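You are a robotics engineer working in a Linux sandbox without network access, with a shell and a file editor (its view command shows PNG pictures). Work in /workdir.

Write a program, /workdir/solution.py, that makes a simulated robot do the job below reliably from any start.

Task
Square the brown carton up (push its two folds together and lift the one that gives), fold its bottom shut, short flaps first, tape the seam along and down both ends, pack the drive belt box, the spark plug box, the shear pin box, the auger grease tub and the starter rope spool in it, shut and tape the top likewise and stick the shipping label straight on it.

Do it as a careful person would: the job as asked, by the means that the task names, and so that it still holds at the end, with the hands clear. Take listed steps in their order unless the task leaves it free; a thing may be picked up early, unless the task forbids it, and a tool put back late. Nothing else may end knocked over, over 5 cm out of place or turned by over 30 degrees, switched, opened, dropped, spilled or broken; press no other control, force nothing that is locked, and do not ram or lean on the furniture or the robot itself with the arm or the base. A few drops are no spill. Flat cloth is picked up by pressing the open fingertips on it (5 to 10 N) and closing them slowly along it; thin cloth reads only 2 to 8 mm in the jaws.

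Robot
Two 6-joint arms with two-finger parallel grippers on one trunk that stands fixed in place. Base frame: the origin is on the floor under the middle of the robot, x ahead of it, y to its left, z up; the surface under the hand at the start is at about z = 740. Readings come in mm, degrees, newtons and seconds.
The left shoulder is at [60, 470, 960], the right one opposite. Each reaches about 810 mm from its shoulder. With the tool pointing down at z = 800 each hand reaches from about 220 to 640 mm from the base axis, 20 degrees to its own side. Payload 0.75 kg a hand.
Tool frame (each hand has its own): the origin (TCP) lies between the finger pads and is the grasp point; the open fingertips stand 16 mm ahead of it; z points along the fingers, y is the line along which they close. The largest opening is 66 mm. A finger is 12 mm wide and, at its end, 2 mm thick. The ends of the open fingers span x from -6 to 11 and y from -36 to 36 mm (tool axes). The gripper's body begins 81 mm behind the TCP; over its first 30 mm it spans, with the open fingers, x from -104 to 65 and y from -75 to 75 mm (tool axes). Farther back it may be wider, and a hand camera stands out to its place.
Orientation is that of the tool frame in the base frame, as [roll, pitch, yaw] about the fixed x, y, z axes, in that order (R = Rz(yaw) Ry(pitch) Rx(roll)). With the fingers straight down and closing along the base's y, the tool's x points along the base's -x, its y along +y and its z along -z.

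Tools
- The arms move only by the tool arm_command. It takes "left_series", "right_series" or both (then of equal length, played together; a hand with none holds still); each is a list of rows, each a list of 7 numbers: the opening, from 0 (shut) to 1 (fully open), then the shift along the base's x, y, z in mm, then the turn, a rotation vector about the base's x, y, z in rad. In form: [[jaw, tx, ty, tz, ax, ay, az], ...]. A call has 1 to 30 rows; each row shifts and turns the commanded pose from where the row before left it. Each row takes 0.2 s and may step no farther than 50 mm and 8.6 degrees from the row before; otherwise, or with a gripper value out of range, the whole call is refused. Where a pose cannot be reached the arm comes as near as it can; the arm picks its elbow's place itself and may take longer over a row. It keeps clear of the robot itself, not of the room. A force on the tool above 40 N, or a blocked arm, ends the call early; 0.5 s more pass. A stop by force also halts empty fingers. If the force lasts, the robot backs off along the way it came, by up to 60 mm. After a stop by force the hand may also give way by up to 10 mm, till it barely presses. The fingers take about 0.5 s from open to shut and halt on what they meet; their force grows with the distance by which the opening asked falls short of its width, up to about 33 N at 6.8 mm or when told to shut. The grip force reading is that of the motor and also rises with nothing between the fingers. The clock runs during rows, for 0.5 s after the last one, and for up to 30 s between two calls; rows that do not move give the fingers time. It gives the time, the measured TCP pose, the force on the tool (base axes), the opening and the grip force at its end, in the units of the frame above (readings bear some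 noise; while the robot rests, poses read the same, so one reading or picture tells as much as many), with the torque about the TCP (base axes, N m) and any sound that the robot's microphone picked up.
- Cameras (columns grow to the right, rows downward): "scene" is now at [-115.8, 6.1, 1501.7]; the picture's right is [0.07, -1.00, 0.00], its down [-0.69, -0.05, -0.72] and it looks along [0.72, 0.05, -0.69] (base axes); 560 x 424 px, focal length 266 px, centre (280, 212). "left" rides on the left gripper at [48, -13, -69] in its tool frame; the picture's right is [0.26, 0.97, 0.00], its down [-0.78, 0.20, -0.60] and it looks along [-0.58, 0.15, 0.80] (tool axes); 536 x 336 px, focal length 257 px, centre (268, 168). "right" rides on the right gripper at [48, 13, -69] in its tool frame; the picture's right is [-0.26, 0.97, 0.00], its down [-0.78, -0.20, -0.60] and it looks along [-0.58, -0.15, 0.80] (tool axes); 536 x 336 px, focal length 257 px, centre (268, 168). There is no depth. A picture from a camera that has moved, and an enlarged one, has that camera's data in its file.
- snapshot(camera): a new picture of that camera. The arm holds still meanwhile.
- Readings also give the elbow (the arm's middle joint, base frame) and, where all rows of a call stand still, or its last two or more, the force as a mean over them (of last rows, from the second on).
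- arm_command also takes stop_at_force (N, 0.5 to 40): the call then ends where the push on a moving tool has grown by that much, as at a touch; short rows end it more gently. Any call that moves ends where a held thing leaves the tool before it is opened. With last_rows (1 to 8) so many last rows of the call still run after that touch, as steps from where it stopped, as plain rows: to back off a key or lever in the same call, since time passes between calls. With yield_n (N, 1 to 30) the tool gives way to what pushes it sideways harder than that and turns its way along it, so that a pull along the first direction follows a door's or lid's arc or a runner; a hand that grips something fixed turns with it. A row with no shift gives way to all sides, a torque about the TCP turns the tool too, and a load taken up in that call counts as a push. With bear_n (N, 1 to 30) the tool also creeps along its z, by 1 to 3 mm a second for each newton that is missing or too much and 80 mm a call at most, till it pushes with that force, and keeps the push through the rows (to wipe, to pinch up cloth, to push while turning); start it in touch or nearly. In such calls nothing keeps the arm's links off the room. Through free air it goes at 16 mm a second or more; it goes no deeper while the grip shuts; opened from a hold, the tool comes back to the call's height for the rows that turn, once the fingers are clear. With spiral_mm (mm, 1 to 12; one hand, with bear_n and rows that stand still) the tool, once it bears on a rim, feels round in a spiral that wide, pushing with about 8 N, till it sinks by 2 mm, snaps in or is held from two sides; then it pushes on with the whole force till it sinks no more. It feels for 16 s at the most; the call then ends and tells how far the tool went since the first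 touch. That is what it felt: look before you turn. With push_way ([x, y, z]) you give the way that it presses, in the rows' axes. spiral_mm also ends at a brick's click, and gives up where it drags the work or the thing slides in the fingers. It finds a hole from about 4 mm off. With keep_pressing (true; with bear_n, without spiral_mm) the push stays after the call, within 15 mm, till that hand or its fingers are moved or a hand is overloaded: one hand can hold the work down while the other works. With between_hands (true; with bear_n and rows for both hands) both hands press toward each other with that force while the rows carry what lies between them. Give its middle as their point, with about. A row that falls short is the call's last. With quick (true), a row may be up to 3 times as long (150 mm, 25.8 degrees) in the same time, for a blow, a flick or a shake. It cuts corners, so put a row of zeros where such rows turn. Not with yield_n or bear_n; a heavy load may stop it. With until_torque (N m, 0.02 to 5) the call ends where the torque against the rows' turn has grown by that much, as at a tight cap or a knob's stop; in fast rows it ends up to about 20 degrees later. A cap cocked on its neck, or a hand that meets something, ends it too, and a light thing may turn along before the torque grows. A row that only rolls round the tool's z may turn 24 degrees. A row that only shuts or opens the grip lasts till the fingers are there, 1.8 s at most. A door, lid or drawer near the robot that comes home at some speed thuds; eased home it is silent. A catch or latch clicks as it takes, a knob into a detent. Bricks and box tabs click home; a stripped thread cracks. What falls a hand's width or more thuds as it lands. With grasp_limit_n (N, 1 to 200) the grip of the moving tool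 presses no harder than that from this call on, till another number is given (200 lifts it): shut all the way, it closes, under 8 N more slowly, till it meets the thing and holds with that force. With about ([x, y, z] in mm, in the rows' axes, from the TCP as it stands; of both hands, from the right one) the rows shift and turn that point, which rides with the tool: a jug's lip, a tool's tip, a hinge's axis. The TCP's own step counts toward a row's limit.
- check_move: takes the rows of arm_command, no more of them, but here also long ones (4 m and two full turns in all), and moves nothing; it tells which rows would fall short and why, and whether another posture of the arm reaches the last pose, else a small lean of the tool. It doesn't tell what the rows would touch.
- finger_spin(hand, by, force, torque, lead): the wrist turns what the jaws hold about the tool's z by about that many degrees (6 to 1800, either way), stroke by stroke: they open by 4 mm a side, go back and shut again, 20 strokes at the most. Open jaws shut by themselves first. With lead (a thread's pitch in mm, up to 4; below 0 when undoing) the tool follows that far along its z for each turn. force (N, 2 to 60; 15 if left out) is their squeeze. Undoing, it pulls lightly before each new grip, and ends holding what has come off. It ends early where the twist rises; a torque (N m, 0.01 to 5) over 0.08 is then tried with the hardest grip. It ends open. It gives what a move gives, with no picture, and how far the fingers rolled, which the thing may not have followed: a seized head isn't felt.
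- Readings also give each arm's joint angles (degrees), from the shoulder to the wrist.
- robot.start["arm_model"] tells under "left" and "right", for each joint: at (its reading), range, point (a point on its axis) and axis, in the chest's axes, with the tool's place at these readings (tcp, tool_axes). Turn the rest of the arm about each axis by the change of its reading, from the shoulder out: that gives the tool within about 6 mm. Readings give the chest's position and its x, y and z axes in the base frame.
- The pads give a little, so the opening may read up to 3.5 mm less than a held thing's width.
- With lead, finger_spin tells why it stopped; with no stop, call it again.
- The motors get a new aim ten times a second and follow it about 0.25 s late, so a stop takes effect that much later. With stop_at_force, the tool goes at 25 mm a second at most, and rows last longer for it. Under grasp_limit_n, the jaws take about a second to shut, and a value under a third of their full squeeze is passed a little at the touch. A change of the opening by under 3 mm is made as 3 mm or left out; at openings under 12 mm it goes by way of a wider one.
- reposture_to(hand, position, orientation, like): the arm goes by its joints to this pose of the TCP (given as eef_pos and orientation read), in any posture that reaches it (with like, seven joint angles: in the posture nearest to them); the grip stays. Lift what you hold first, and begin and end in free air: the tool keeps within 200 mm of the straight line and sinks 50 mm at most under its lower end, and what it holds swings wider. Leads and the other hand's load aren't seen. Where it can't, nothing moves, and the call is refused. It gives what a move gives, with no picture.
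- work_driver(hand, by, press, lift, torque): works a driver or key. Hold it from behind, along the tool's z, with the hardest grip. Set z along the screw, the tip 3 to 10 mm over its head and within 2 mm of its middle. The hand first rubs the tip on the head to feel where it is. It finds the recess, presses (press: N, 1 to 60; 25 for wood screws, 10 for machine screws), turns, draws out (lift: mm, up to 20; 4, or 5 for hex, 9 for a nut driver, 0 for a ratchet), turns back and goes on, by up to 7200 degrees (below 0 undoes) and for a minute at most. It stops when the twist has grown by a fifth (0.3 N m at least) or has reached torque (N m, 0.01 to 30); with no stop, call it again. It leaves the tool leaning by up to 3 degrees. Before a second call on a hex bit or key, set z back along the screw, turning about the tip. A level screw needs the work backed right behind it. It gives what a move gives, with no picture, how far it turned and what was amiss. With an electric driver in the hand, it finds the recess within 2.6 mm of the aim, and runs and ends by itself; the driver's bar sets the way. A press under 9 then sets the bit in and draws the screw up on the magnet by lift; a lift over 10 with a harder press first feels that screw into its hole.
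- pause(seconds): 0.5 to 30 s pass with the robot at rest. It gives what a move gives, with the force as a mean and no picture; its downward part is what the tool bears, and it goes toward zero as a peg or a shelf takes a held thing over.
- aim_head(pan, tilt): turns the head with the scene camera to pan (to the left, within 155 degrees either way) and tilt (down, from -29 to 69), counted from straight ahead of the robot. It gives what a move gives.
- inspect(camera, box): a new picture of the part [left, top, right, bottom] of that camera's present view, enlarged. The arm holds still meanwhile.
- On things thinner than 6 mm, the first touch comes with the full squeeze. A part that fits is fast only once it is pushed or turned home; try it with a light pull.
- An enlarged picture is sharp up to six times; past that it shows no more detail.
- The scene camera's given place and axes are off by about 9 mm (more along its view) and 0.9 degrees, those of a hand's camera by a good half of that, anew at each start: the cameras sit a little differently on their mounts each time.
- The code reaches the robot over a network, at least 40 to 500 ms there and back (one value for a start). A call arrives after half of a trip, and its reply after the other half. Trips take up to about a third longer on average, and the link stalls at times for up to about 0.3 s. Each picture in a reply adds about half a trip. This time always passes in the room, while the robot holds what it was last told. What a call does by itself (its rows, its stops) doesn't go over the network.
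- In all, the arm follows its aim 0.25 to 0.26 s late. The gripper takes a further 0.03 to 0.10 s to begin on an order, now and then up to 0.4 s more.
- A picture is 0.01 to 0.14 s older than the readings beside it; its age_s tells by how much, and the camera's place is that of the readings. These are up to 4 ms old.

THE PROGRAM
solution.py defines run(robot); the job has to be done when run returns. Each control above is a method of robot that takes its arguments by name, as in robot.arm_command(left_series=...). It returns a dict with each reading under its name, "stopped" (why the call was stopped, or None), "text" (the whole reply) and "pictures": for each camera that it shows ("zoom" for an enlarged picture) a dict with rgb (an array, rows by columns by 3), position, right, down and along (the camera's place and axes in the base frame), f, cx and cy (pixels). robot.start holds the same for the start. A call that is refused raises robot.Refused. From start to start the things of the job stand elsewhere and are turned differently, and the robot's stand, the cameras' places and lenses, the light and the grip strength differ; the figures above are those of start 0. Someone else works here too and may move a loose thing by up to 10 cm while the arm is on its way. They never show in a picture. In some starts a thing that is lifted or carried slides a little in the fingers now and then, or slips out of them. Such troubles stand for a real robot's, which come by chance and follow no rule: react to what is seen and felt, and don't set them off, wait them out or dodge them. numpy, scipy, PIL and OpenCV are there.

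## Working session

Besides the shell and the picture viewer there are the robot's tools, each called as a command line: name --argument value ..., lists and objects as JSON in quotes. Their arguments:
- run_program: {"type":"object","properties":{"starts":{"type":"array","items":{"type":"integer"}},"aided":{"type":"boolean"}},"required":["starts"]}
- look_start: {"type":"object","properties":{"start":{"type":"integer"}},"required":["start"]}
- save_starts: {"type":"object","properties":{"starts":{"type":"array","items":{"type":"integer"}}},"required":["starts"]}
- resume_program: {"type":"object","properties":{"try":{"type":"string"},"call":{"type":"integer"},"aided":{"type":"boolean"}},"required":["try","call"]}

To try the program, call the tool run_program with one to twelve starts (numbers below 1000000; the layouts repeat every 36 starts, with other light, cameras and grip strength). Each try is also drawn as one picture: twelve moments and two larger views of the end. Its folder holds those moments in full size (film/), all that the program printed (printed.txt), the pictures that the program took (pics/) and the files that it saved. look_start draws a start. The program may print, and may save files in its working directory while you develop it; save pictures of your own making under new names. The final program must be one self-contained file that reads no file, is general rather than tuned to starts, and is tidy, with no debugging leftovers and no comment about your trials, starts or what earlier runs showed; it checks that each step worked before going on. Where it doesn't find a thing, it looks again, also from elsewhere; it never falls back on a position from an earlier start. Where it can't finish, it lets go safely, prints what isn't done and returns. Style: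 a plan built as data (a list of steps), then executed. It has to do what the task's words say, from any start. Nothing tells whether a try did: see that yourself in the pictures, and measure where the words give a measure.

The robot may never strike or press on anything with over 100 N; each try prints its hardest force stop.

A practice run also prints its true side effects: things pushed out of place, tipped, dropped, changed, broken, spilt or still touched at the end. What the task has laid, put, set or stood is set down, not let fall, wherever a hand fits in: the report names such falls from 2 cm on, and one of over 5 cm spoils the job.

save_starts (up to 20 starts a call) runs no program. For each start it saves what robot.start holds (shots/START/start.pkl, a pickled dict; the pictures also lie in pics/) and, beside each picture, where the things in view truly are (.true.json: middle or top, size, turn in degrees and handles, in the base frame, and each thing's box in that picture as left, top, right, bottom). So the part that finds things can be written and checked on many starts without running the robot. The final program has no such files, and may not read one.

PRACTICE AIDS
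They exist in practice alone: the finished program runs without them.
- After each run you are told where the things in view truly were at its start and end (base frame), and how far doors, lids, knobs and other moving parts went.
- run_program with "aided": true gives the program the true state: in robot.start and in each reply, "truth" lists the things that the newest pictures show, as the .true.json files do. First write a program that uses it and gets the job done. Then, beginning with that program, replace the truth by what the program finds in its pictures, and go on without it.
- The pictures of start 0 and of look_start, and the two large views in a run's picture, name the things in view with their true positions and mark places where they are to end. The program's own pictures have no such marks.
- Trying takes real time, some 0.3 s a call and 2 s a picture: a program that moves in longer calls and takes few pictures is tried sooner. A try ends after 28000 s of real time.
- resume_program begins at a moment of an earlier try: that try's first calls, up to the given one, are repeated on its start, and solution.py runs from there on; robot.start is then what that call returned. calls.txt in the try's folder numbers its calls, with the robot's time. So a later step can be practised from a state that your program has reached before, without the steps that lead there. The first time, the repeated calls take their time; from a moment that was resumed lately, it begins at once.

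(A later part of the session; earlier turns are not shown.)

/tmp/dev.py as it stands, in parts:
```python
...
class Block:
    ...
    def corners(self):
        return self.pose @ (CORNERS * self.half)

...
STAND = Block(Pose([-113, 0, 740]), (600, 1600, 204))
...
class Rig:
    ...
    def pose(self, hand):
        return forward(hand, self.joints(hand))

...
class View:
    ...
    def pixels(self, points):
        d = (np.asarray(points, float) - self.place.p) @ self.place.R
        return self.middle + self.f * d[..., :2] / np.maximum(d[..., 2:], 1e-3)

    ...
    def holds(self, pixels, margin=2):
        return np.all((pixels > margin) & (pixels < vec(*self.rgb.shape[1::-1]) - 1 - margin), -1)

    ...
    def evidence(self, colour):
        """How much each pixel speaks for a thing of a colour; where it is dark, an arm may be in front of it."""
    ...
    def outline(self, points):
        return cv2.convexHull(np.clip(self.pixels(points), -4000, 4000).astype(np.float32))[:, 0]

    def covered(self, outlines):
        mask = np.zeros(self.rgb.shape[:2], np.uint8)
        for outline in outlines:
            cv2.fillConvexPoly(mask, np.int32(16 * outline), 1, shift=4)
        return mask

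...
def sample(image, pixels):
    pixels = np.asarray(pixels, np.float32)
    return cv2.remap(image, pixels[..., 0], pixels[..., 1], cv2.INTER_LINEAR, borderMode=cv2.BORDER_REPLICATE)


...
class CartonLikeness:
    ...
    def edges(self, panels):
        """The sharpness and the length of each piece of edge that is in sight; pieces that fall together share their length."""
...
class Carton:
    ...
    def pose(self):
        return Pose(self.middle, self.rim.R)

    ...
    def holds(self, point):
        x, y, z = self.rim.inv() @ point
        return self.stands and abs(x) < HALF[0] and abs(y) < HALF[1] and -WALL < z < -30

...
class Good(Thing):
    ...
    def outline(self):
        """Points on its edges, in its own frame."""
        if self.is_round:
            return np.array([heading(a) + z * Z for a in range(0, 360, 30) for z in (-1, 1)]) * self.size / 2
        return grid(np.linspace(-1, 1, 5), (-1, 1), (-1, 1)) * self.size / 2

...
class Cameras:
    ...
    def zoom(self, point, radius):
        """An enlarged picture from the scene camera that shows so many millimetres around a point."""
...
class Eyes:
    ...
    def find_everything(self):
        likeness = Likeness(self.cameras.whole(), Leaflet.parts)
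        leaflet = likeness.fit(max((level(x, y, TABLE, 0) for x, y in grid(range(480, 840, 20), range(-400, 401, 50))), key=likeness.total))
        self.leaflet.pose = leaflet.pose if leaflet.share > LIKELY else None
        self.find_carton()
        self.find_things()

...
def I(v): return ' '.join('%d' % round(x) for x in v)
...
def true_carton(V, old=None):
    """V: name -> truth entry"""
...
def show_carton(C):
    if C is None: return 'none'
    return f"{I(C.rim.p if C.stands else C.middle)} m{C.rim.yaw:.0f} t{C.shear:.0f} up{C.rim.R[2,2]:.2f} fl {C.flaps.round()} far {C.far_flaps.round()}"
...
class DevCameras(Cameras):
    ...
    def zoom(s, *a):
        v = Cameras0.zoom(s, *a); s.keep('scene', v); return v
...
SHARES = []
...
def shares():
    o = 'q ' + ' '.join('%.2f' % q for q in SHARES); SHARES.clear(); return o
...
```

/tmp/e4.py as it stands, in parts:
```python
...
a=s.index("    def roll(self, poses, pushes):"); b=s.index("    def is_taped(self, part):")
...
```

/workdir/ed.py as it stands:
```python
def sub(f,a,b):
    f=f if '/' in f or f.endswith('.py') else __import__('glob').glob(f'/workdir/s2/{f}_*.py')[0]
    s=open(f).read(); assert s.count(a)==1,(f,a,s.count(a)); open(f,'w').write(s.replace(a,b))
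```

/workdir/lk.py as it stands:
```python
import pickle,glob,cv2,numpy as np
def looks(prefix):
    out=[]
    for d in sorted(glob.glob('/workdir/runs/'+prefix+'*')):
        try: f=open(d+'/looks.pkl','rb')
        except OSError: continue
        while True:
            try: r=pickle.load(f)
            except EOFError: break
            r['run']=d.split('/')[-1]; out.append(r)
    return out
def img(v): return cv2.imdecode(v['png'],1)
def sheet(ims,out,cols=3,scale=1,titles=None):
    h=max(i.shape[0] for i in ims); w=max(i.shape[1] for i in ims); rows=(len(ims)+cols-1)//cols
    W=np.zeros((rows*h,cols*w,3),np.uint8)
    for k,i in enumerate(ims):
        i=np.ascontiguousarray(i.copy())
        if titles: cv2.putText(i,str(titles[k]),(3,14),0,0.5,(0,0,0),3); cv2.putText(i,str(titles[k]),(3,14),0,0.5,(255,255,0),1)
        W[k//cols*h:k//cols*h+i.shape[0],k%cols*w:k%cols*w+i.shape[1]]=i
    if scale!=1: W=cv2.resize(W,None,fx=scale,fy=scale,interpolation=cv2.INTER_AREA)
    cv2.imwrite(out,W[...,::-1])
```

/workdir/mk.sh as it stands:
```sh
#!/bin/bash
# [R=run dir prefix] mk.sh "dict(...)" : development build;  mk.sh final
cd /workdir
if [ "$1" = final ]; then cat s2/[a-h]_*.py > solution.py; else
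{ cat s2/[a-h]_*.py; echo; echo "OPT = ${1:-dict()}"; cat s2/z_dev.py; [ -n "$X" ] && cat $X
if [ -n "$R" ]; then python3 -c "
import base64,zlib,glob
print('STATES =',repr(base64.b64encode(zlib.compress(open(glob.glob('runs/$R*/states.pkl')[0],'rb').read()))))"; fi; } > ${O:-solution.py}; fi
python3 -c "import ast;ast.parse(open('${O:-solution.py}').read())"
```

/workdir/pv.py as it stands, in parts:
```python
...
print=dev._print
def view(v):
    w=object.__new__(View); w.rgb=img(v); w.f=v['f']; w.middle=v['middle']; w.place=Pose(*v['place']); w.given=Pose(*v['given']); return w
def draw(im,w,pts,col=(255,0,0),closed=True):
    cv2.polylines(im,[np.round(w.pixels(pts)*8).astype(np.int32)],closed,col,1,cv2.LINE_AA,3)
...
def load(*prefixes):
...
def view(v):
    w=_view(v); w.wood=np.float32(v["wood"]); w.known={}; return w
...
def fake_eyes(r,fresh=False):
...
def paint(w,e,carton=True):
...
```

```bash
cd /workdir; cat s2/z_dev.py; cat x_label.py; cat pv.py; cat t1.py; cat sh.py; cat gt.py
```

```text
# ================================================================ development harness
import pickle, time, base64, zlib, traceback
np.set_printoptions(precision=1, suppress=True, linewidth=220)
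def log(*a):
    with open('log.txt', 'a') as f: _print(*a, file=f)
def I(v): return ' '.join('%d' % round(x) for x in v)
def freeze(o):
    if isinstance(o, Sighting): o = tuple(o)
    if isinstance(o, (list, tuple)): return type(o)(freeze(v) for v in o)
    if isinstance(o, dict): return {k: freeze(v) for k, v in o.items()}
    if isinstance(o, View): return {'__class': 'View', **freeze({k: o.__dict__[k] for k in ('f', 'middle', 'place', 'given', 'wood')})}
    if hasattr(o, '__dict__') and type(o).__name__ in globals(): return {'__class': type(o).__name__, **freeze(o.__dict__)}
    return o
def thaw(o):
    if isinstance(o, (list, tuple)): return type(o)(thaw(v) for v in o)
    if isinstance(o, dict):
        d = {k: thaw(v) for k, v in o.items() if k != '__class'}
        if '__class' not in o: return d
        x = object.__new__(globals()[o['__class']]); x.__dict__.update(d); return x
    return o
SIDE_NAMES = ('left', 'front', 'right', 'back')
def true_carton(V, old=None):
    """V: name -> truth entry"""
    V = {k[13:]: t for k, t in V.items() if k.startswith('brown carton')}
    t = V['left wall']['now'] if 'left wall' in V else V['right wall']['now'] if 'right wall' in V else 180 - V['back wall']['now'] if 'back wall' in V else None
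    if t is None: return None
    C = Carton(Pose(0 * Z), t, [np.nan] * 4, [np.nan] * 4); a, b = [], []
    for s, n in enumerate(SIDE_NAMES):
        k = '' if n == 'front' else n + ' wall'
        if k in V: a.append(C.wall(s) @ (-WALL / 2 * Z)); b.append(V[k]['centre'])
        for far, e in ((False, 'bottom'), (True, 'top')):
            f = V.get(f'{n} {e} flap')
            if f:
                (C.far_flaps if far else C.flaps)[s] = f['now']; F = C.flap(s, f['now'], far)
                a += [F.p, F @ (38 * Z), F @ (50 * X), F @ (-50 * X)]; b += [f['pivot'], f['centre'], vec(*f['pivot']) + 50 * unit(f['axis']), vec(*f['pivot']) - 50 * unit(f['axis'])]
    if len(a) < 4: return None
    a, b = np.array(a), np.array(b, float)
    R = Rotation.align_vectors(b - b.mean(0), a - a.mean(0))[0].as_matrix(); C.rim = Pose(b.mean(0) - R @ a.mean(0), R)
    if R[2, 2] < -0.8: C = C.from_other_end()
    if C.stands: C = C.facing_left()
    return C
def true_gun(g, s0=None):
    c, h = vec(*g['centre']), vec(*g['handles'][0])
    if s0 is None:
        R = turn(Z, g['yaw']); return Pose(c + R @ vec(141.5, -50.5, 0), R)
    d = unit(c - h); w = unit(np.cross(d, s0)); t = np.cross(w, d)
    R = np.column_stack([d, t, w]) @ turn(Z, -np.degrees(np.arctan2(17.4, 93)))
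    return Pose(c + R @ vec(141.5, -50.5, 0), R)
def show_carton(C):
    if C is None: return 'none'
    return f"{I(C.rim.p if C.stands else C.middle)} m{C.rim.yaw:.0f} t{C.shear:.0f} up{C.rim.R[2,2]:.2f} fl {C.flaps.round()} far {C.far_flaps.round()}"
class DevRig(Rig):
    def __init__(s, robot):
        Rig0.__init__(s, robot); s.n = OPT.get('call0', 0); s.T = {}; s.hist = []; s.shown = None; s.now = {}; s.tag = ''
    def call(s, name, **kw):
        r = Rig0.call(s, name, **kw); s.n += 1
        s.now = {t['name']: t for t in r.get('truth', [])}; s.T.update(s.now)
        s.hist.append((s.n, name, s.tag, {k: v for k, v in r.items() if k not in ('pictures', 'arm_model', 'text')}))
        if r.get('stopped') or 'out of reach' in r['text']: log('   !!', r['text'].split('\n')[0][:250], r.get('stopped'))
        return r
    def drive(s, tracks, push):
        heard = len(s.sounds)
        try: Rig0.drive(s, tracks, push)
        finally:
            o = f"  #{s.n}"
            for h, t in tracks.items():
                m = s.tip(h); o += f" |{h[0]} {I(m)} e {I(m - forward(h, t[-1]) @ (TIP * Z))} F {I(s.reply[h + '_contact_force'])} w{s.width(h):.0f}"
            if 'MOCK' not in globals() and s.now:
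                try: w = show_carton(true_carton(s.now))
                except Exception: w = '?'
                if w != s.shown: o += ' || ' + w
                s.shown = w
            log(o, s.sounds[heard:] * ('MOCK' not in globals()))
Rig0, Rig = Rig, DevRig
class DevCameras(Cameras):
    taken = []
    def zoom(s, *a):
        v = Cameras0.zoom(s, *a); s.keep('scene', v); return v
    def whole(s):
        v = Cameras0.whole(s); s.keep('whole', v); return v
    def from_hand(s, h):
        v = Cameras0.from_hand(s, h); s.keep(h, v); return v
    def keep(s, cam, v):
        if 'MOCK' not in globals():
            s.taken.append(dict(cam=cam, n=s.rig.n, f=v.f, middle=v.middle, wood=v.wood, place=(v.place.p, v.place.R), given=(v.given.p, v.given.R), png=cv2.imencode('.png', v.rgb, [cv2.IMWRITE_PNG_COMPRESSION, 1])[1], truth=s.rig.now))
Cameras0, Cameras = Cameras, DevCameras
def beliefs(job): return freeze({k: v for k, v in job.__dict__.items() if k not in ('rig', 'cameras')})
DEPTH = [0]
def record(name, report=None):
    method = getattr(Job, name)
    def wrapper(s, *a):
        t0 = time.process_time(); DEPTH[0] += 1; result = 'STUCK'
        args = [('good', s.goods.index(x)) if isinstance(x, Good) else len(x) if isinstance(x, list) else ('thing', type(x).__name__) if isinstance(x, (Carton, Thing)) else x for x in a]
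        rec = dict(kind=name, args=args, tag=s.rig.tag, before=beliefs(s), arms=freeze(s.rig.arms), reply={k: v for k, v in s.rig.reply.items() if k not in ('pictures', 'arm_model', 'text', 'truth')})
        try:
            result = method(s, *a); return result
        finally:
            DEPTH[0] -= 1
            try:
                if report: log(f'   {name} #{s.rig.n} {time.process_time() - t0:.1f}s', 'STUCK' * (isinstance(result, str)), report(s, result, rec, *a))
            except Exception: log('   report failed', name, traceback.format_exc()[-200:])
            if not DEPTH[0] and 'MOCK' not in globals():
                rec.update(views=list(s.cameras.taken), after=beliefs(s), T=dict(s.rig.T), result=freeze(result), scene_error=s.cameras.scene_error, wood=s.cameras.wood); s.cameras.taken.clear()
                with open('looks.pkl', 'ab') as f: pickle.dump(rec, f)
    wrapper.__name__ = name
    setattr(Job, name, wrapper); PLAN[:] = [p._replace(do=wrapper) if p.do is method else p for p in PLAN]
def true_pose(s, thing):
    t = s.rig.T.get({'tape gun': 'red tape gun', 'label': 'shipping label'}.get(thing.name, thing.name))
    return t and (true_gun(t) if thing is s.gun else level(*t['centre'], t['yaw'] + 90 * (thing is s.feeder)))
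def show_thing(s, thing):
    P, T = thing.pose, true_pose(s, thing)
    return f"{thing.name} {P and I([*P.p, P.yaw])}" + (f" err {I([*(P.p - T.p), wrap(P.yaw - T.yaw, 180) * (len(thing.yaws) > 1)])}" if P and T else '')
SHARES = []
def noting(cls, name):
    method = getattr(cls, name)
    def wrapper(s, *a):
        r = method(s, *a); SHARES.append(r.share if isinstance(r, Sighting) else r); return r
    setattr(cls, name, wrapper)
noting(Eyes, 'sight'); noting(Eyes, 'fit_carton')
def shares():
    o = 'q ' + ' '.join('%.2f' % q for q in SHARES); SHARES.clear(); return o
def report_carton(s, result, rec):
    T = true_carton(s.rig.now); E = thaw(rec['before']['carton'])
    return f"{shares()} {show_carton(s.carton).split(' far')[0]} | expected {show_carton(E).split(' far')[0]}" + (f" | true {show_carton(T).split(' far')[0]}" if T else '')
def report_grip(s, result, rec):
    g = s.gun.grip; o = f"{g.p} droop {np.degrees(np.arcsin(g.R[0, 2])):.0f}"
    if 'red tape gun' in s.rig.now:
        P = s.rig.pose('right'); T = true_gun(s.rig.now['red tape gun'], -P.R[:, 1]); o += f" roller err {I((P @ g.inv()).p - T.p)}"
    return o
def install():
    record('calibrate', lambda s, *a: f"{[a.offset for a in s.rig.arms.values()]} {s.cameras.scene_error} wood {[np.round(100 * w) for w in s.cameras.wood.values()]}")
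    record('find_everything', lambda s, *a: f"leaflet {s.leaflet.pose and I([*s.leaflet.pose.p, s.leaflet.pose.yaw])} true {s.rig.T.get('leaflet', {}).get('centre')}")
    record('find_things')
    record('find', lambda s, result, rec, thing, *a: f"{shares()} {show_thing(s, thing)} {'PACKED' * bool(getattr(thing, 'packed', 0))}")
    record('find_carton', report_carton)
    record('check_place', lambda s, result, rec, thing, hand: f"{type(thing).__name__} {'' if thing is s.carton else show_thing(s, thing)} {'' if isinstance(result, str) or result.gap(Pose(0 * Z))[1] < 1e-3 else 'SHIFTED'}")
    record('find_gun_in_hand', report_grip)
    record('shows_in_carton', lambda s, result, rec, thing: f'{result} {show_thing(s, thing)}')
    record('find_label_in_hand', lambda s, result, *a: f'{s.feeder.grip and s.feeder.grip.p} skew {s.feeder.grip and azimuth(s.feeder.grip.R[:, 2])}')
    record('tape_lies', lambda s, result, *a: result)
    record('label_waits', lambda s, result, *a: result)
    record('find_label', lambda s, result, *a: f"{result and I([*result.p, result.yaw])} true {s.rig.now.get('shipping label')}")
def run(robot):
    if not DEPTH[1:]: install(); DEPTH.append(1)
    job = Job(robot); first = 0; states = {}; t0 = time.time()
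    if 'STATES' in globals():
        S = pickle.loads(zlib.decompress(base64.b64decode(STATES))); t = min(S, key=lambda t: abs(t - robot.start['clock']))
        first, job.rig.n, b, arms, (job.cameras.scene_error, job.cameras.wood), job.rig.T, scene = S[t]; job.__dict__.update(thaw(b)); job.rig.arms = thaw(arms); log('resumed', t, robot.start['clock'])
        first = [p.title for p in PLAN].index(first[0], max(0, first[1] - 4)); states = {k: v for k, v in S.items() if k < t}
        job.cameras.scene = thaw(scene); job.cameras.scene.rgb = np.zeros((424, 560, 3), np.uint8)
    try:
        for i, step in list(enumerate(PLAN))[first:]:
            if step.title == OPT.get('until'):
                if 'experiment' in globals(): experiment(job)
                break
            job.rig.tag = step.title; log(f"== {i} {step.title} #{job.rig.n} t{job.rig.reply['clock']:.0f} real {time.time() - t0:.0f}")
            states[job.rig.reply['clock']] = ((step.title, i), job.rig.n, beliefs(job), freeze(job.rig.arms), (job.cameras.scene_error, job.cameras.wood), dict(job.rig.T), freeze(job.cameras.scene))
            if not carry_out(job, step): print('NOT DONE', step.title); attempt('let go', job.let_go); break
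        else: print('ALL DONE')
    except Exception:
        e = traceback.format_exc(); log(e); print('CRASH in', job.rig.tag, e[-300:])
    finally:
        pickle.dump(states, open('states.pkl', 'wb')); pickle.dump(job.rig.hist, open('hist.pkl', 'wb')); log(f"end #{job.rig.n} t{job.rig.reply['clock']:.0f} real {time.time() - t0:.0f}")
_print = print
def print(*a): _print(*a); log('PRINT', *a)
def experiment(job):
    rig=job.rig; k=int(abs(job.feeder.pose.p[0])*7)%4
    def T():
        t=rig.now.get('shipping label'); P=rig.pose('right')
        return t and (I(P.inv()@vec(*t['centre'])),t['yaw'],t.get('tilt'),'z az %.1f x az %.1f'%(azimuth(P.R[:,2]),azimuth(P.R[:,0])))
    def peeling(_):
        options=[]
        for skew,roll in itertools.product((-12,12,-24,24,0),(0,180)):
            grip=tip_pose(PINCH,axes(heading(skew),Z)).rolled(roll)
            for tilt in LABEL_TILTS:
                path=[grip.turned(Y,tilt,PINCH).shifted(vec(x,0,z)) for x,z in ((-43,50),(-38,3),(0,0),(-3,15),(-18,110))]
                options.append((0.5*abs(tilt-LABEL_TILTS[k])+0.5*abs(abs(skew)-(24,12,24,12)[k]),[job.feeder.pose@p for p in path]))
        return options
    Job.peeling=peeling
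    rig.tag='take the label'; job.take_label(); g=job.feeder.grip
    print('k',k,'grip',g.p,'skew %.1f'%azimuth(g.R[:,2]),'closing',g.R[:,1],T())
    rig.tag='lay the label on the carton'
    job.show_label(); g=job.feeder.grip
    print('seen',g.p,'skew %.1f'%azimuth(g.R[:,2]),T())
    P=rig.pose('right'); job.feeder.grip=g
    rig.move({'right':P.rolled(-60 if rig.joints('right')[5]>0 else 60)}); print(job.find_label_in_hand().share, azimuth(job.feeder.grip.R[:,2])); job.feeder.grip=g
    C=job.carton; job.carton=Carton(level(C.middle[0]-40,C.middle[1],FLAT_TOP-3,C.rim.yaw+35),90,[90]*4,[90]*4); Carton.blocks=lambda s:[]
    try:
        path=job.approach(rig.choose([{'right':job.laying(g)}],job.obstacles(job.carton),[],{'right':0},4))['right']
        rig.move({'right': path[1:5]}, step=6)
        rig.arms['right'].unload()
        rig.move({'right': path[5]}, jaws={'right': 12}, rest=4)
        rig.move({'right': path[6]}, step=5)
        rig.move({'right': path[7]}, step=10)
        job.park(); L=job.find_label(); print('laid',L and I([*L.p,L.yaw]),'rim',job.carton.rim.yaw,rig.now.get('shipping label'))
    except Stuck as e: print(e)
# helpers to replay recorded looks
import sys,subprocess,os
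os.environ['OMP_NUM_THREADS']='1'
subprocess.run('O=/tmp/dev.py ./mk.sh "dict()"',shell=True,cwd='/workdir')
sys.path.insert(0,'/tmp')
import dev
from dev import *
from lk import *
print=dev._print
def view(v):
    w=object.__new__(View); w.rgb=img(v); w.f=v['f']; w.middle=v['middle']; w.place=Pose(*v['place']); w.given=Pose(*v['given']); return w
def draw(im,w,pts,col=(255,0,0),closed=True):
    cv2.polylines(im,[np.round(w.pixels(pts)*8).astype(np.int32)],closed,col,1,cv2.LINE_AA,3)
def dots(im,px,col):
    for p in px: cv2.circle(im,tuple(np.round(p*8).astype(int)),8,col,-1,cv2.LINE_AA,3)
def _wood(w):
    px=w.pixels(CHART[::8,::8][MID_BENCH[::8,::8]]); px=px[w.holds(px)]
    if len(px)<100: return None
    c=sample(w.rgb,px[None])[0]; t=tones(c)
    ok=(c.max(-1)<252)&(t[:,2]>0.12)&(t[:,2]<0.5)&(t[:,1]<0.3)&(t[:,1]>-0.05)
    if ok.sum()<100: return None
    ok&=t[:,0]>np.percentile(t[ok,0],85)-0.2
    return np.median(t[ok],0)
_view=view
def load(*prefixes):
    L=[r for p in prefixes for r in looks(p)]
    try: W=pickle.load(open('/tmp/woods.pkl','rb'))
    except OSError: W={}
    D={}
    for r in L:
        for v in r['views']:
            k=v['key']=(r['run'].split('_')[1],v['cam'].replace('whole','scene'))
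            if k not in W and (k[1]!='scene' or r['kind']=='find_everything'):
                x=_wood(_view(v))
                if x is not None: D.setdefault(k,[]).append(x)
    W.update({k:np.median(v,0) for k,v in D.items()}); pickle.dump(W,open('/tmp/woods.pkl','wb'))
    for a,r in zip(L,L[1:]):
        if a['run']==r['run'] and 'turn' not in r['tag'] and a['after']['carton']: r['former']=a['after']['carton']['flaps'].copy()
    for r in L:
        for v in r['views']: v.setdefault('wood',W.get(v['key'],vec(5.15,0.1,0.23)))
    return L
def view(v):
    w=_view(v); w.wood=np.float32(v["wood"]); w.known={}; return w
def mosaic(views,whole,point,radius):
    """a zoom made up from recorded views of the scene camera"""
    size=vec(560,424); half=np.clip(whole.f*radius/((point-whole.place.p)@whole.place.R[:,2]),35,200)*size/size[1]
    mid=np.clip(whole.pixels(point),half,size-half); k=280/half[0]
    w=object.__new__(View); w.f=whole.f*k; w.middle=(whole.middle-(mid-half)+.5)*k-.5; w.place=whole.place; w.given=whole.given; w.wood=whole.wood; w.known={}
    px=np.moveaxis(np.indices((560,424)),0,-1).transpose(1,0,2); pts=w.place@(w.rays(px)*1000)
    w.rgb=sample(whole.rgb,whole.pixels(pts))
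    for v in views:
        p=v.pixels(pts); ok=v.holds(p); w.rgb[ok]=sample(blur(v.rgb,0.5*v.f/w.f),p)[ok]
    return w
class FakeRig:
    def __init__(s,r): s.arms=thaw(r['arms']); s.reply=r['reply']
    read_joints=Rig.read_joints; joints=Rig.joints; pose=Rig.pose; width=Rig.width
    def travel(s,*a): raise Stuck('fake')
def fake_eyes(r,fresh=False):
    e=object.__new__(Job); V=[view(v) for v in r['views']]; e.V=V
    e.rig=FakeRig(r); e.cameras=type('C',(),{})(); e.goods=[Good(*g) for g in GOODS]; e.gun,e.feeder,e.leaflet=Gun(),Feeder(),Leaflet(); e.carton=None
    scene=[w for w,v in zip(V,r['views']) if v['cam']=='scene']; whole=[w for w,v in zip(V,r['views']) if v['cam']=='whole']; hand=[w for w,v in zip(V,r['views']) if v['cam'] in HANDS]
    e.cameras.from_hand=lambda h:hand[0]
    if whole:
        e.cameras.whole=lambda:whole[0]; e.cameras.zoom=lambda p,rad:mosaic(scene[:8],whole[0],p,rad); e.cameras.overview=lambda:[e.cameras.zoom(vec(430,y,TABLE),230) for y in (400,0,-400)]
    else: e.cameras.zoom=lambda p,rad:scene[0]; e.cameras.overview=lambda:scene; e.cameras.whole=lambda:scene[0]
    if not fresh:
        B=thaw(r['before']); e.carton=B['carton']; e.carton.__dict__.setdefault('former',r.get('former',e.carton.flaps.copy()))
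        for a,b in zip((*e.goods,e.gun,e.feeder,e.leaflet),(*B['goods'],B['gun'],B['feeder'],B['leaflet'])):
            if b: a.__dict__.update({k:v for k,v in b.__dict__.items() if k in('pose','grip','packed','taken_at')})
    return e
def paint(w,e,carton=True):
    im=w.rgb.copy()
    if e.carton and carton:
        for b in e.carton.panels(): draw(im,w,b.pose@(vec(1,0,1)*b.half*np.array([[1,0,1],[1,0,-1],[-1,0,-1],[-1,0,1]])),(0,255,255))
    for t in (*e.goods,e.gun,e.feeder,e.leaflet):
        if t.pose:
            for pts,_ in t.parts: cv2.polylines(im,[np.int32(w.outline(t.pose@pts))],True,(255,0,255),1)
    return im
from pv import *
import time
L=[r for r in load('079','082') if r['kind']=='find_everything']
ims=[]
for r in L:
    e=fake_eyes(r,True); t0=time.time(); SHARES.clear()
    try: e.find_everything()
    except Stuck as x: print('STUCK',x)
    B=thaw(r['after']); e.rig.T=r['T']
    print(r['run'],'%.1fs'%(time.time()-t0),shares()); print('  ',show_carton(e.carton),'|',show_carton(B['carton'])[:30],'| leaflet',e.leaflet.pose and I([*e.leaflet.pose.p,e.leaflet.pose.yaw]),B['leaflet'] and I([*B['leaflet'].pose.p,B['leaflet'].pose.yaw]))
    print('  ',[show_thing(e,t) for t in (e.gun,e.feeder,*e.goods)])
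    ims.append(paint(e.V[0],e))
sheet(ims,'/tmp/a.png',3)
# sh.py run kind[,kind] [tag part] : contact sheet of recorded looks
from pv import *
L=[r for r in load(*sys.argv[1].split(',')) if r['kind'] in sys.argv[2].split(',') and (len(sys.argv)<4 or sys.argv[3] in r['tag']) and r['views']]
ims=[];tit=[]
for r in L:
    r2=dict(r,before=r['after']); e=fake_eyes(r2); w=e.V[-1]
    im=paint(w,e,r['kind'] in('find_carton','check_place')) if not os.environ.get('RAW') else w.rgb.copy()
    if r['kind']=='tape_lies':
        im=w.rgb.copy()
        for spots in TAPE_SPOTS[r['args'][0]]: dots(im,w.pixels(e.carton.rim@spots),(0,0,255))
    if r['kind']=='find_gun_in_hand':
        for pts,_ in e.gun.parts: cv2.polylines(im,[np.int32(w.outline(e.rig.pose('right')@e.gun.grip.inv()@pts))],True,(0,255,0),1)
    ims.append(im); tit.append(f"{r['run']} #{r['views'][-1]['n']} {r['tag'][:18]} {r['result'] if isinstance(r['result'],(bool,np.bool_,str)) else ''}")
n=len(ims); cols=int(os.environ.get('C',3 if n<=9 else 4 if n<=16 else 5)); sheet(ims[:30],'/tmp/a.png',cols,min(1,3/cols),tit); print(n)
# gt.py run from to : true roller in the carton's frame and true grip, call by call
from pv import *
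d=glob.glob('runs/'+sys.argv[1]+'*')[0]; H=pickle.load(open(d+'/hist.pkl','rb')); S=pickle.load(open(d+'/states.pkl','rb')); arms=thaw(list(S.values())[-1][3])
rig=object.__new__(Rig); rig.arms=arms; rig.reply={}; C=None
for n,name,tag,r in H:
    rig.reply.update(r); T={t['name']:t for t in r.get('truth',[])}
    C=true_carton(T) or C
    if int(sys.argv[2])<=n<=int(sys.argv[3]) and 'red tape gun' in T:
        P=rig.pose('right'); G=true_gun(T['red tape gun'],-P.R[:,1]); g=G.inv()@P; K=C.rim.inv()@G
        print(n,name[:7],'roller',I(K.p),'lean %.0f'%np.degrees(np.arctan2(K.R[0,0],-K.R[2,0])),'grip',I(g.p),'droop %.1f'%np.degrees(np.arcsin(g.R[0,2])),'F',I(C.rim.R.T@rig.reply['right_contact_force']),r.get('heard') or '')
```

```bash
cd /workdir; cat > t7.py <<'EOF'
from pv import *
import time
L=[r for r in load(*sys.argv[1].split(',')) if r['kind']=='find_everything']
ims=[]; seen=set()
for r in L:
    if r['run'] in seen: continue
    seen.add(r['run'])
    e=fake_eyes(r,True); t0=time.time(); SHARES.clear()
    try: e.find_everything()
    except Stuck as x: print('STUCK',x)
    e.rig.T=r['T']; T=true_carton(r['T'])
    print(r['run'],'%.1fs'%(time.time()-t0),shares()); print('  ',show_carton(e.carton)[:34],'|',show_carton(T)[:34],'| leaflet',e.leaflet.pose and I([*e.leaflet.pose.p,e.leaflet.pose.yaw]))
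    w=e.cameras.zoom(T.middle,230); im=paint(w,e)
    for x in (180,195): draw(im,w,np.array([[x,-500,842],[x,500,842.]]),(255,0,0),False)
    ims.append(im)
sheet(ims,'/tmp/a.png',3)
EOF
python3 t7.py 087,085,084
```

```text
087_start37 3.8s q 0.55 -1.00 -0.41 0.90 0.17 -1.00 1.01 0.95 0.95 -1.00 0.82 0.29 -1.00 0.73 0.74 -1.00 -1.00 0.75 -1.00 0.87 0.34 -1.00
   419 -105 746 m90 t2 up0.00 fl [0.  | 420 -105 746 m90 t2 up-0.00 fl [ 0 | leaflet 696 -65 740 0
STUCK the carton is not to be seen
087_start38 2.2s q 0.29
   none | 285 10 746 m91 t2 up0.00 fl [ 0.   | leaflet 665 146 740 -1
STUCK the carton is not to be seen
087_start40 2.3s q 0.33
   none | 305 -151 747 m90 t2 up0.00 fl [ 0. | leaflet 671 -56 740 1
087_start42 4.0s q 0.56 -0.44 0.05 0.93 0.33 0.24 1.01 0.96 0.96 -1.00 0.86 -1.00 -1.00 0.85 0.86 -1.00 0.89 0.82 -1.00 0.91 -1.00 -1.00
   370 -55 746 m90 t2 up0.00 fl [0. 0 | 370 -55 746 m90 t2 up0.00 fl [ 0.  | leaflet 654 -16 740 0
085_start3 4.2s q 0.58 -0.33 -0.37 0.94 -1.00 -1.00 1.00 0.98 -1.00 -1.00 0.85 0.85 -1.00 0.88 0.88 -1.00 0.89 0.89 -1.00 0.92 0.64 -1.00
   395 -60 746 m102 t2 up0.00 fl [0.  | 398 -63 747 m102 t2 up0.00 fl [ 0. | leaflet 623 -122 740 5
085_start30 3.8s q 0.57 0.01 -0.58 0.92 -1.00 0.21 1.01 0.84 0.95 -1.00 0.83 0.71 -1.00 0.68 -1.00 -1.00 0.70 0.69 -1.00 0.88 0.89 0.81
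   424 -188 746 m92 t2 up0.00 fl [0.  | 422 -187 746 m92 t2 up-0.00 fl [ 0 | leaflet 752 -69 740 0
085_start45 3.8s q 0.47 -0.18 -1.00 0.94 -1.00 1.01 1.01 0.97 -1.00 -1.00 0.79 0.67 -1.00 0.89 0.89 -1.00 0.77 -1.00 -1.00 0.90 -1.00 -1.00
   337 35 747 m70 t3 up0.00 fl [0. 0. | 337 36 746 m71 t2 up0.00 fl [ 0.   | leaflet 649 166 740 -8
085_start53 3.9s q 0.53 -0.50 -0.42 0.93 0.13 0.43 0.79 0.26 0.97 -1.00 0.85 0.50 -1.00 0.83 0.84 -1.00 0.60 0.61 -1.00 0.90 0.26 -1.00
   374 -92 746 m97 t2 up0.00 fl [0. 0 | 376 -93 747 m97 t2 up-0.00 fl [ 0. | leaflet 686 20 740 1
084_start36 3.9s q 0.54 -0.33 -0.33 0.91 0.10 0.88 1.01 0.95 0.88 -1.00 0.77 0.77 -1.00 0.90 -1.00 -1.00 0.87 0.87 -1.00 0.90 -1.00 -1.00
   424 -7 747 m90 t3 up0.00 fl [0. 0. | 420 -5 746 m90 t2 up-0.00 fl [ 0.  | leaflet 703 29 740 0
084_start45 3.8s q 0.46 -0.18 -1.00 0.95 -1.00 1.01 1.01 0.97 -1.00 -1.00 0.79 0.67 -1.00 0.89 0.89 -1.00 0.76 -1.00 -1.00 0.90 -1.00 -1.00
   337 35 747 m70 t3 up0.00 fl [0. 0. | 337 36 746 m71 t2 up0.00 fl [ 0.   | leaflet 650 170 740 -8
084_start53 4.1s q 0.53 -0.49 -0.43 0.94 0.05 0.43 0.79 0.25 0.97 -1.00 0.86 0.49 -1.00 0.84 0.84 -1.00 0.61 0.61 -1.00 0.90 0.26 -1.00
   374 -91 746 m97 t2 up0.00 fl [0. 0 | 376 -93 747 m97 t2 up-0.00 fl [ 0. | leaflet 688 22 740 0
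084_start60 3.3s q 0.53 -0.41 -1.00 0.94 -1.00 0.81 1.01 0.96 0.92 -1.00 0.87 -1.00 -1.00 0.89 0.90 -1.00 0.71 -1.00 -1.00 0.95 0.95 -1.00
   402 -66 746 m23 t2 up0.00 fl [0. 0 | 401 -67 746 m23 t2 up0.00 fl [ 0.  | leaflet 650 38 740 -1
```

View /tmp/a.png

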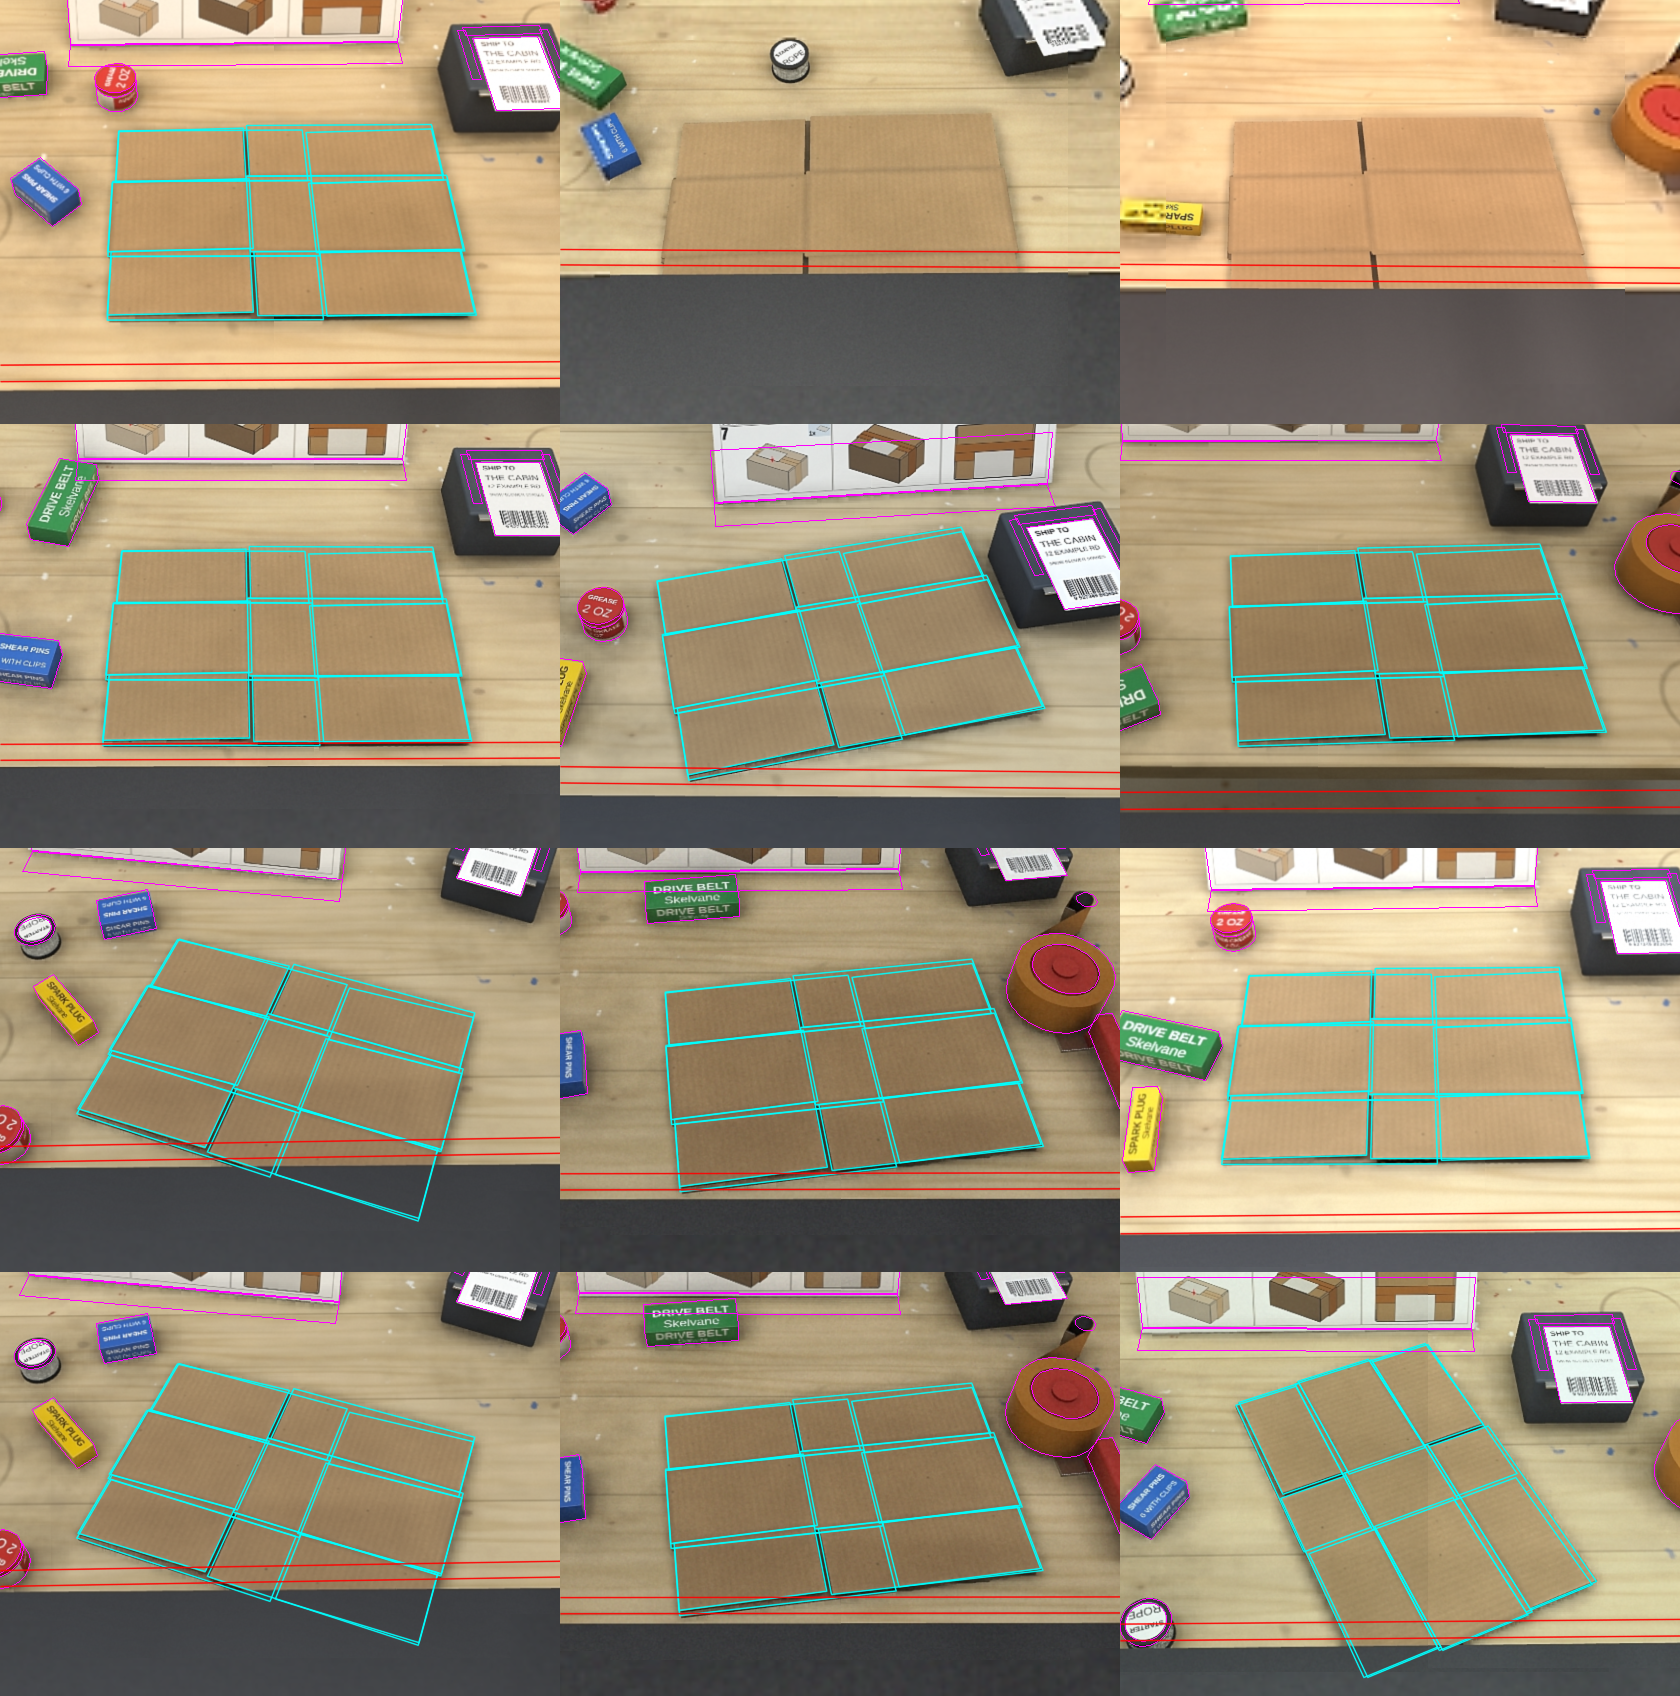

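```bash
cd /workdir; cat > /tmp/e.py <<'EOF'
from ed import sub
sub('c','''    """How well a view shows a carton: by its brown, which counts for little before some printed blocks, and by its edges."""

    def __init__(self, view, printed):
        self.view = view
        self.brown = np.minimum(view.evidence('brown'), 1 - 0.8 * np.float32(view.covered(view.outline(b.corners()) for b in printed)))
''','''    """How well a view shows a carton: by its brown, which counts for little before some printed blocks, and by its edges."""

    def __init__(self, view, printed):
        doubtful = view.covered(view.outline(block.corners()) for block in printed)
        self.view, self.in_sight = view, 1 - np.float32(view.covered([view.outline(STAND.corners())]))
        self.brown = self.in_sight * np.minimum(view.evidence('brown'), 1 - 0.8 * np.float32(doubtful))
''')
sub('c','''        seen = ~behind.any(0) & view.holds(view.pixels(points))
''','''        seen = ~behind.any(0) & view.holds(view.pixels(points)) & (sample(self.in_sight, view.pixels(points)[None])[0] > 0.5)
''')
EOF
python3 /tmp/e.py; python3 t7.py 087,085,084
```

```text
087_start37 4.6s q 0.55 -1.00 -0.41 0.90 0.17 -1.00 1.01 0.95 0.95 -1.00 0.82 0.29 -1.00 0.73 0.74 -1.00 -1.00 0.75 -1.00 0.87 0.34 -1.00
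   419 -105 746 m90 t2 up0.00 fl [0.  | 420 -105 746 m90 t2 up-0.00 fl [ 0 | leaflet 696 -65 740 0
087_start38 2.8s q 0.41 -0.48 0.05 0.88 -1.00 1.01 1.02 0.95 0.18 -1.00 0.74 -1.00 -1.00 0.90 0.75 -1.00 0.74 0.32 -1.00 0.24 0.89 -1.00
   285 13 746 m91 t2 up0.00 fl [0. 0. | 285 10 746 m91 t2 up0.00 fl [ 0.   | leaflet 665 146 740 -1
STUCK fake
087_start40 3.1s q 0.45 -0.29 -0.27 0.87 0.34 -1.00 1.02 0.24 1.01 -1.00 0.27 0.47 -1.00 0.27 0.47 -1.00
   305 -150 746 m90 t2 up0.00 fl [0.  | 305 -151 747 m90 t2 up0.00 fl [ 0. | leaflet 671 -56 740 1
087_start42 3.5s q 0.56 -0.44 0.05 0.93 0.33 0.24 1.01 0.96 0.96 -1.00 0.86 -1.00 -1.00 0.85 0.86 -1.00 0.89 0.82 -1.00 0.91 -1.00 -1.00
   370 -55 746 m90 t2 up0.00 fl [0. 0 | 370 -55 746 m90 t2 up0.00 fl [ 0.  | leaflet 654 -16 740 0
085_start3 3.7s q 0.57 -0.33 -0.37 0.94 -1.00 -1.00 1.00 0.98 -1.00 -1.00 0.85 0.85 -1.00 0.88 0.88 -1.00 0.89 0.89 -1.00 0.92 0.64 -1.00
   395 -60 746 m102 t2 up0.00 fl [0.  | 398 -63 747 m102 t2 up0.00 fl [ 0. | leaflet 623 -122 740 5
085_start30 3.4s q 0.57 0.01 -0.58 0.92 -1.00 0.21 1.01 0.84 0.95 -1.00 0.83 0.71 -1.00 0.68 -1.00 -1.00 0.70 0.69 -1.00 0.88 0.89 0.81
   424 -188 746 m92 t2 up0.00 fl [0.  | 422 -187 746 m92 t2 up-0.00 fl [ 0 | leaflet 752 -69 740 0
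085_start45 3.3s q 0.51 -0.18 -1.00 0.94 -1.00 1.01 1.01 0.97 -1.00 -1.00 0.79 0.67 -1.00 0.89 0.89 -1.00 0.77 -1.00 -1.00 0.90 -1.00 -1.00
   336 35 747 m70 t3 up0.00 fl [0. 0. | 337 36 746 m71 t2 up0.00 fl [ 0.   | leaflet 649 166 740 -8
085_start53 3.6s q 0.52 -0.50 -0.42 0.93 0.13 0.43 0.79 0.26 0.97 -1.00 0.85 0.50 -1.00 0.83 0.84 -1.00 0.60 0.61 -1.00 0.90 0.26 -1.00
   375 -92 746 m97 t2 up0.00 fl [0. 0 | 376 -93 747 m97 t2 up-0.00 fl [ 0. | leaflet 686 20 740 1
084_start36 3.7s q 0.54 -0.33 -0.33 0.91 0.10 0.88 1.01 0.95 0.88 -1.00 0.77 0.77 -1.00 0.90 -1.00 -1.00 0.87 0.87 -1.00 0.90 -1.00 -1.00
   424 -7 747 m90 t3 up0.00 fl [0. 0. | 420 -5 746 m90 t2 up-0.00 fl [ 0.  | leaflet 703 29 740 0
084_start45 3.4s q 0.51 -0.18 -1.00 0.95 -1.00 1.01 1.01 0.97 -1.00 -1.00 0.79 0.67 -1.00 0.89 0.89 -1.00 0.76 -1.00 -1.00 0.90 -1.00 -1.00
   337 34 746 m70 t2 up0.00 fl [0. 0. | 337 36 746 m71 t2 up0.00 fl [ 0.   | leaflet 650 170 740 -8
084_start53 4.0s q 0.52 -0.49 -0.43 0.94 0.05 0.43 0.79 0.25 0.97 -1.00 0.86 0.49 -1.00 0.84 0.84 -1.00 0.61 0.61 -1.00 0.90 0.26 -1.00
   375 -91 746 m97 t2 up0.00 fl [0. 0 | 376 -93 747 m97 t2 up-0.00 fl [ 0. | leaflet 688 22 740 0
084_start60 3.9s q 0.53 -0.41 -1.00 0.94 -1.00 0.81 1.01 0.96 0.92 -1.00 0.87 -1.00 -1.00 0.89 0.90 -1.00 0.71 -1.00 -1.00 0.95 0.95 -1.00
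   401 -66 746 m23 t2 up0.00 fl [0. 0 | 401 -67 746 m23 t2 up0.00 fl [ 0.  | leaflet 650 38 740 -1
```

```bash
cd /workdir; python3 - <<'EOF'
import pickle,glob,json
for s in range(36):
    f=glob.glob(f'shots/{s}/pics/*scene*.true.json')
    if not f: continue
    T={t['name']:t for t in (lambda j: j if isinstance(j,list) else j.get('things',j))(json.load(open(f[0])))}
    c=T.get('brown carton')
    print(s, c and [round(x) for x in c['centre']], c and c.get('yaw'))
EOF
```

```text
0 [420, 70, 742] -90.0
1 [420, -30, 742] -90.0
2 None None
3 None None
4 None None
5 [368, -36, 742] -94.0
6 [370, 20, 742] -90.0
7 [361, -49, 742] -94.0
8 [435, -110, 742] -110.0
9 [362, 107, 742] -109.0
10 [421, 40, 742] -72.0
11 [453, 62, 742] -85.0
12 None None
13 None None
14 [420, 20, 742] -90.0
15 [380, -81, 742] -105.0
16 None None
17 None None
18 [431, -11, 742] -82.0
19 [400, -55, 742] -74.0
20 None None
21 [404, -7, 742] -90.0
22 None None
23 None None
24 None None
25 None None
26 [351, -41, 742] -92.0
27 [402, -13, 742] -113.0
28 [442, 9, 742] -81.0
29 [385, -47, 742] -71.0
30 [419, -112, 742] -88.0
31 None None
32 None None
33 None None
34 None None
35 [420, -80, 742] -90.0
```

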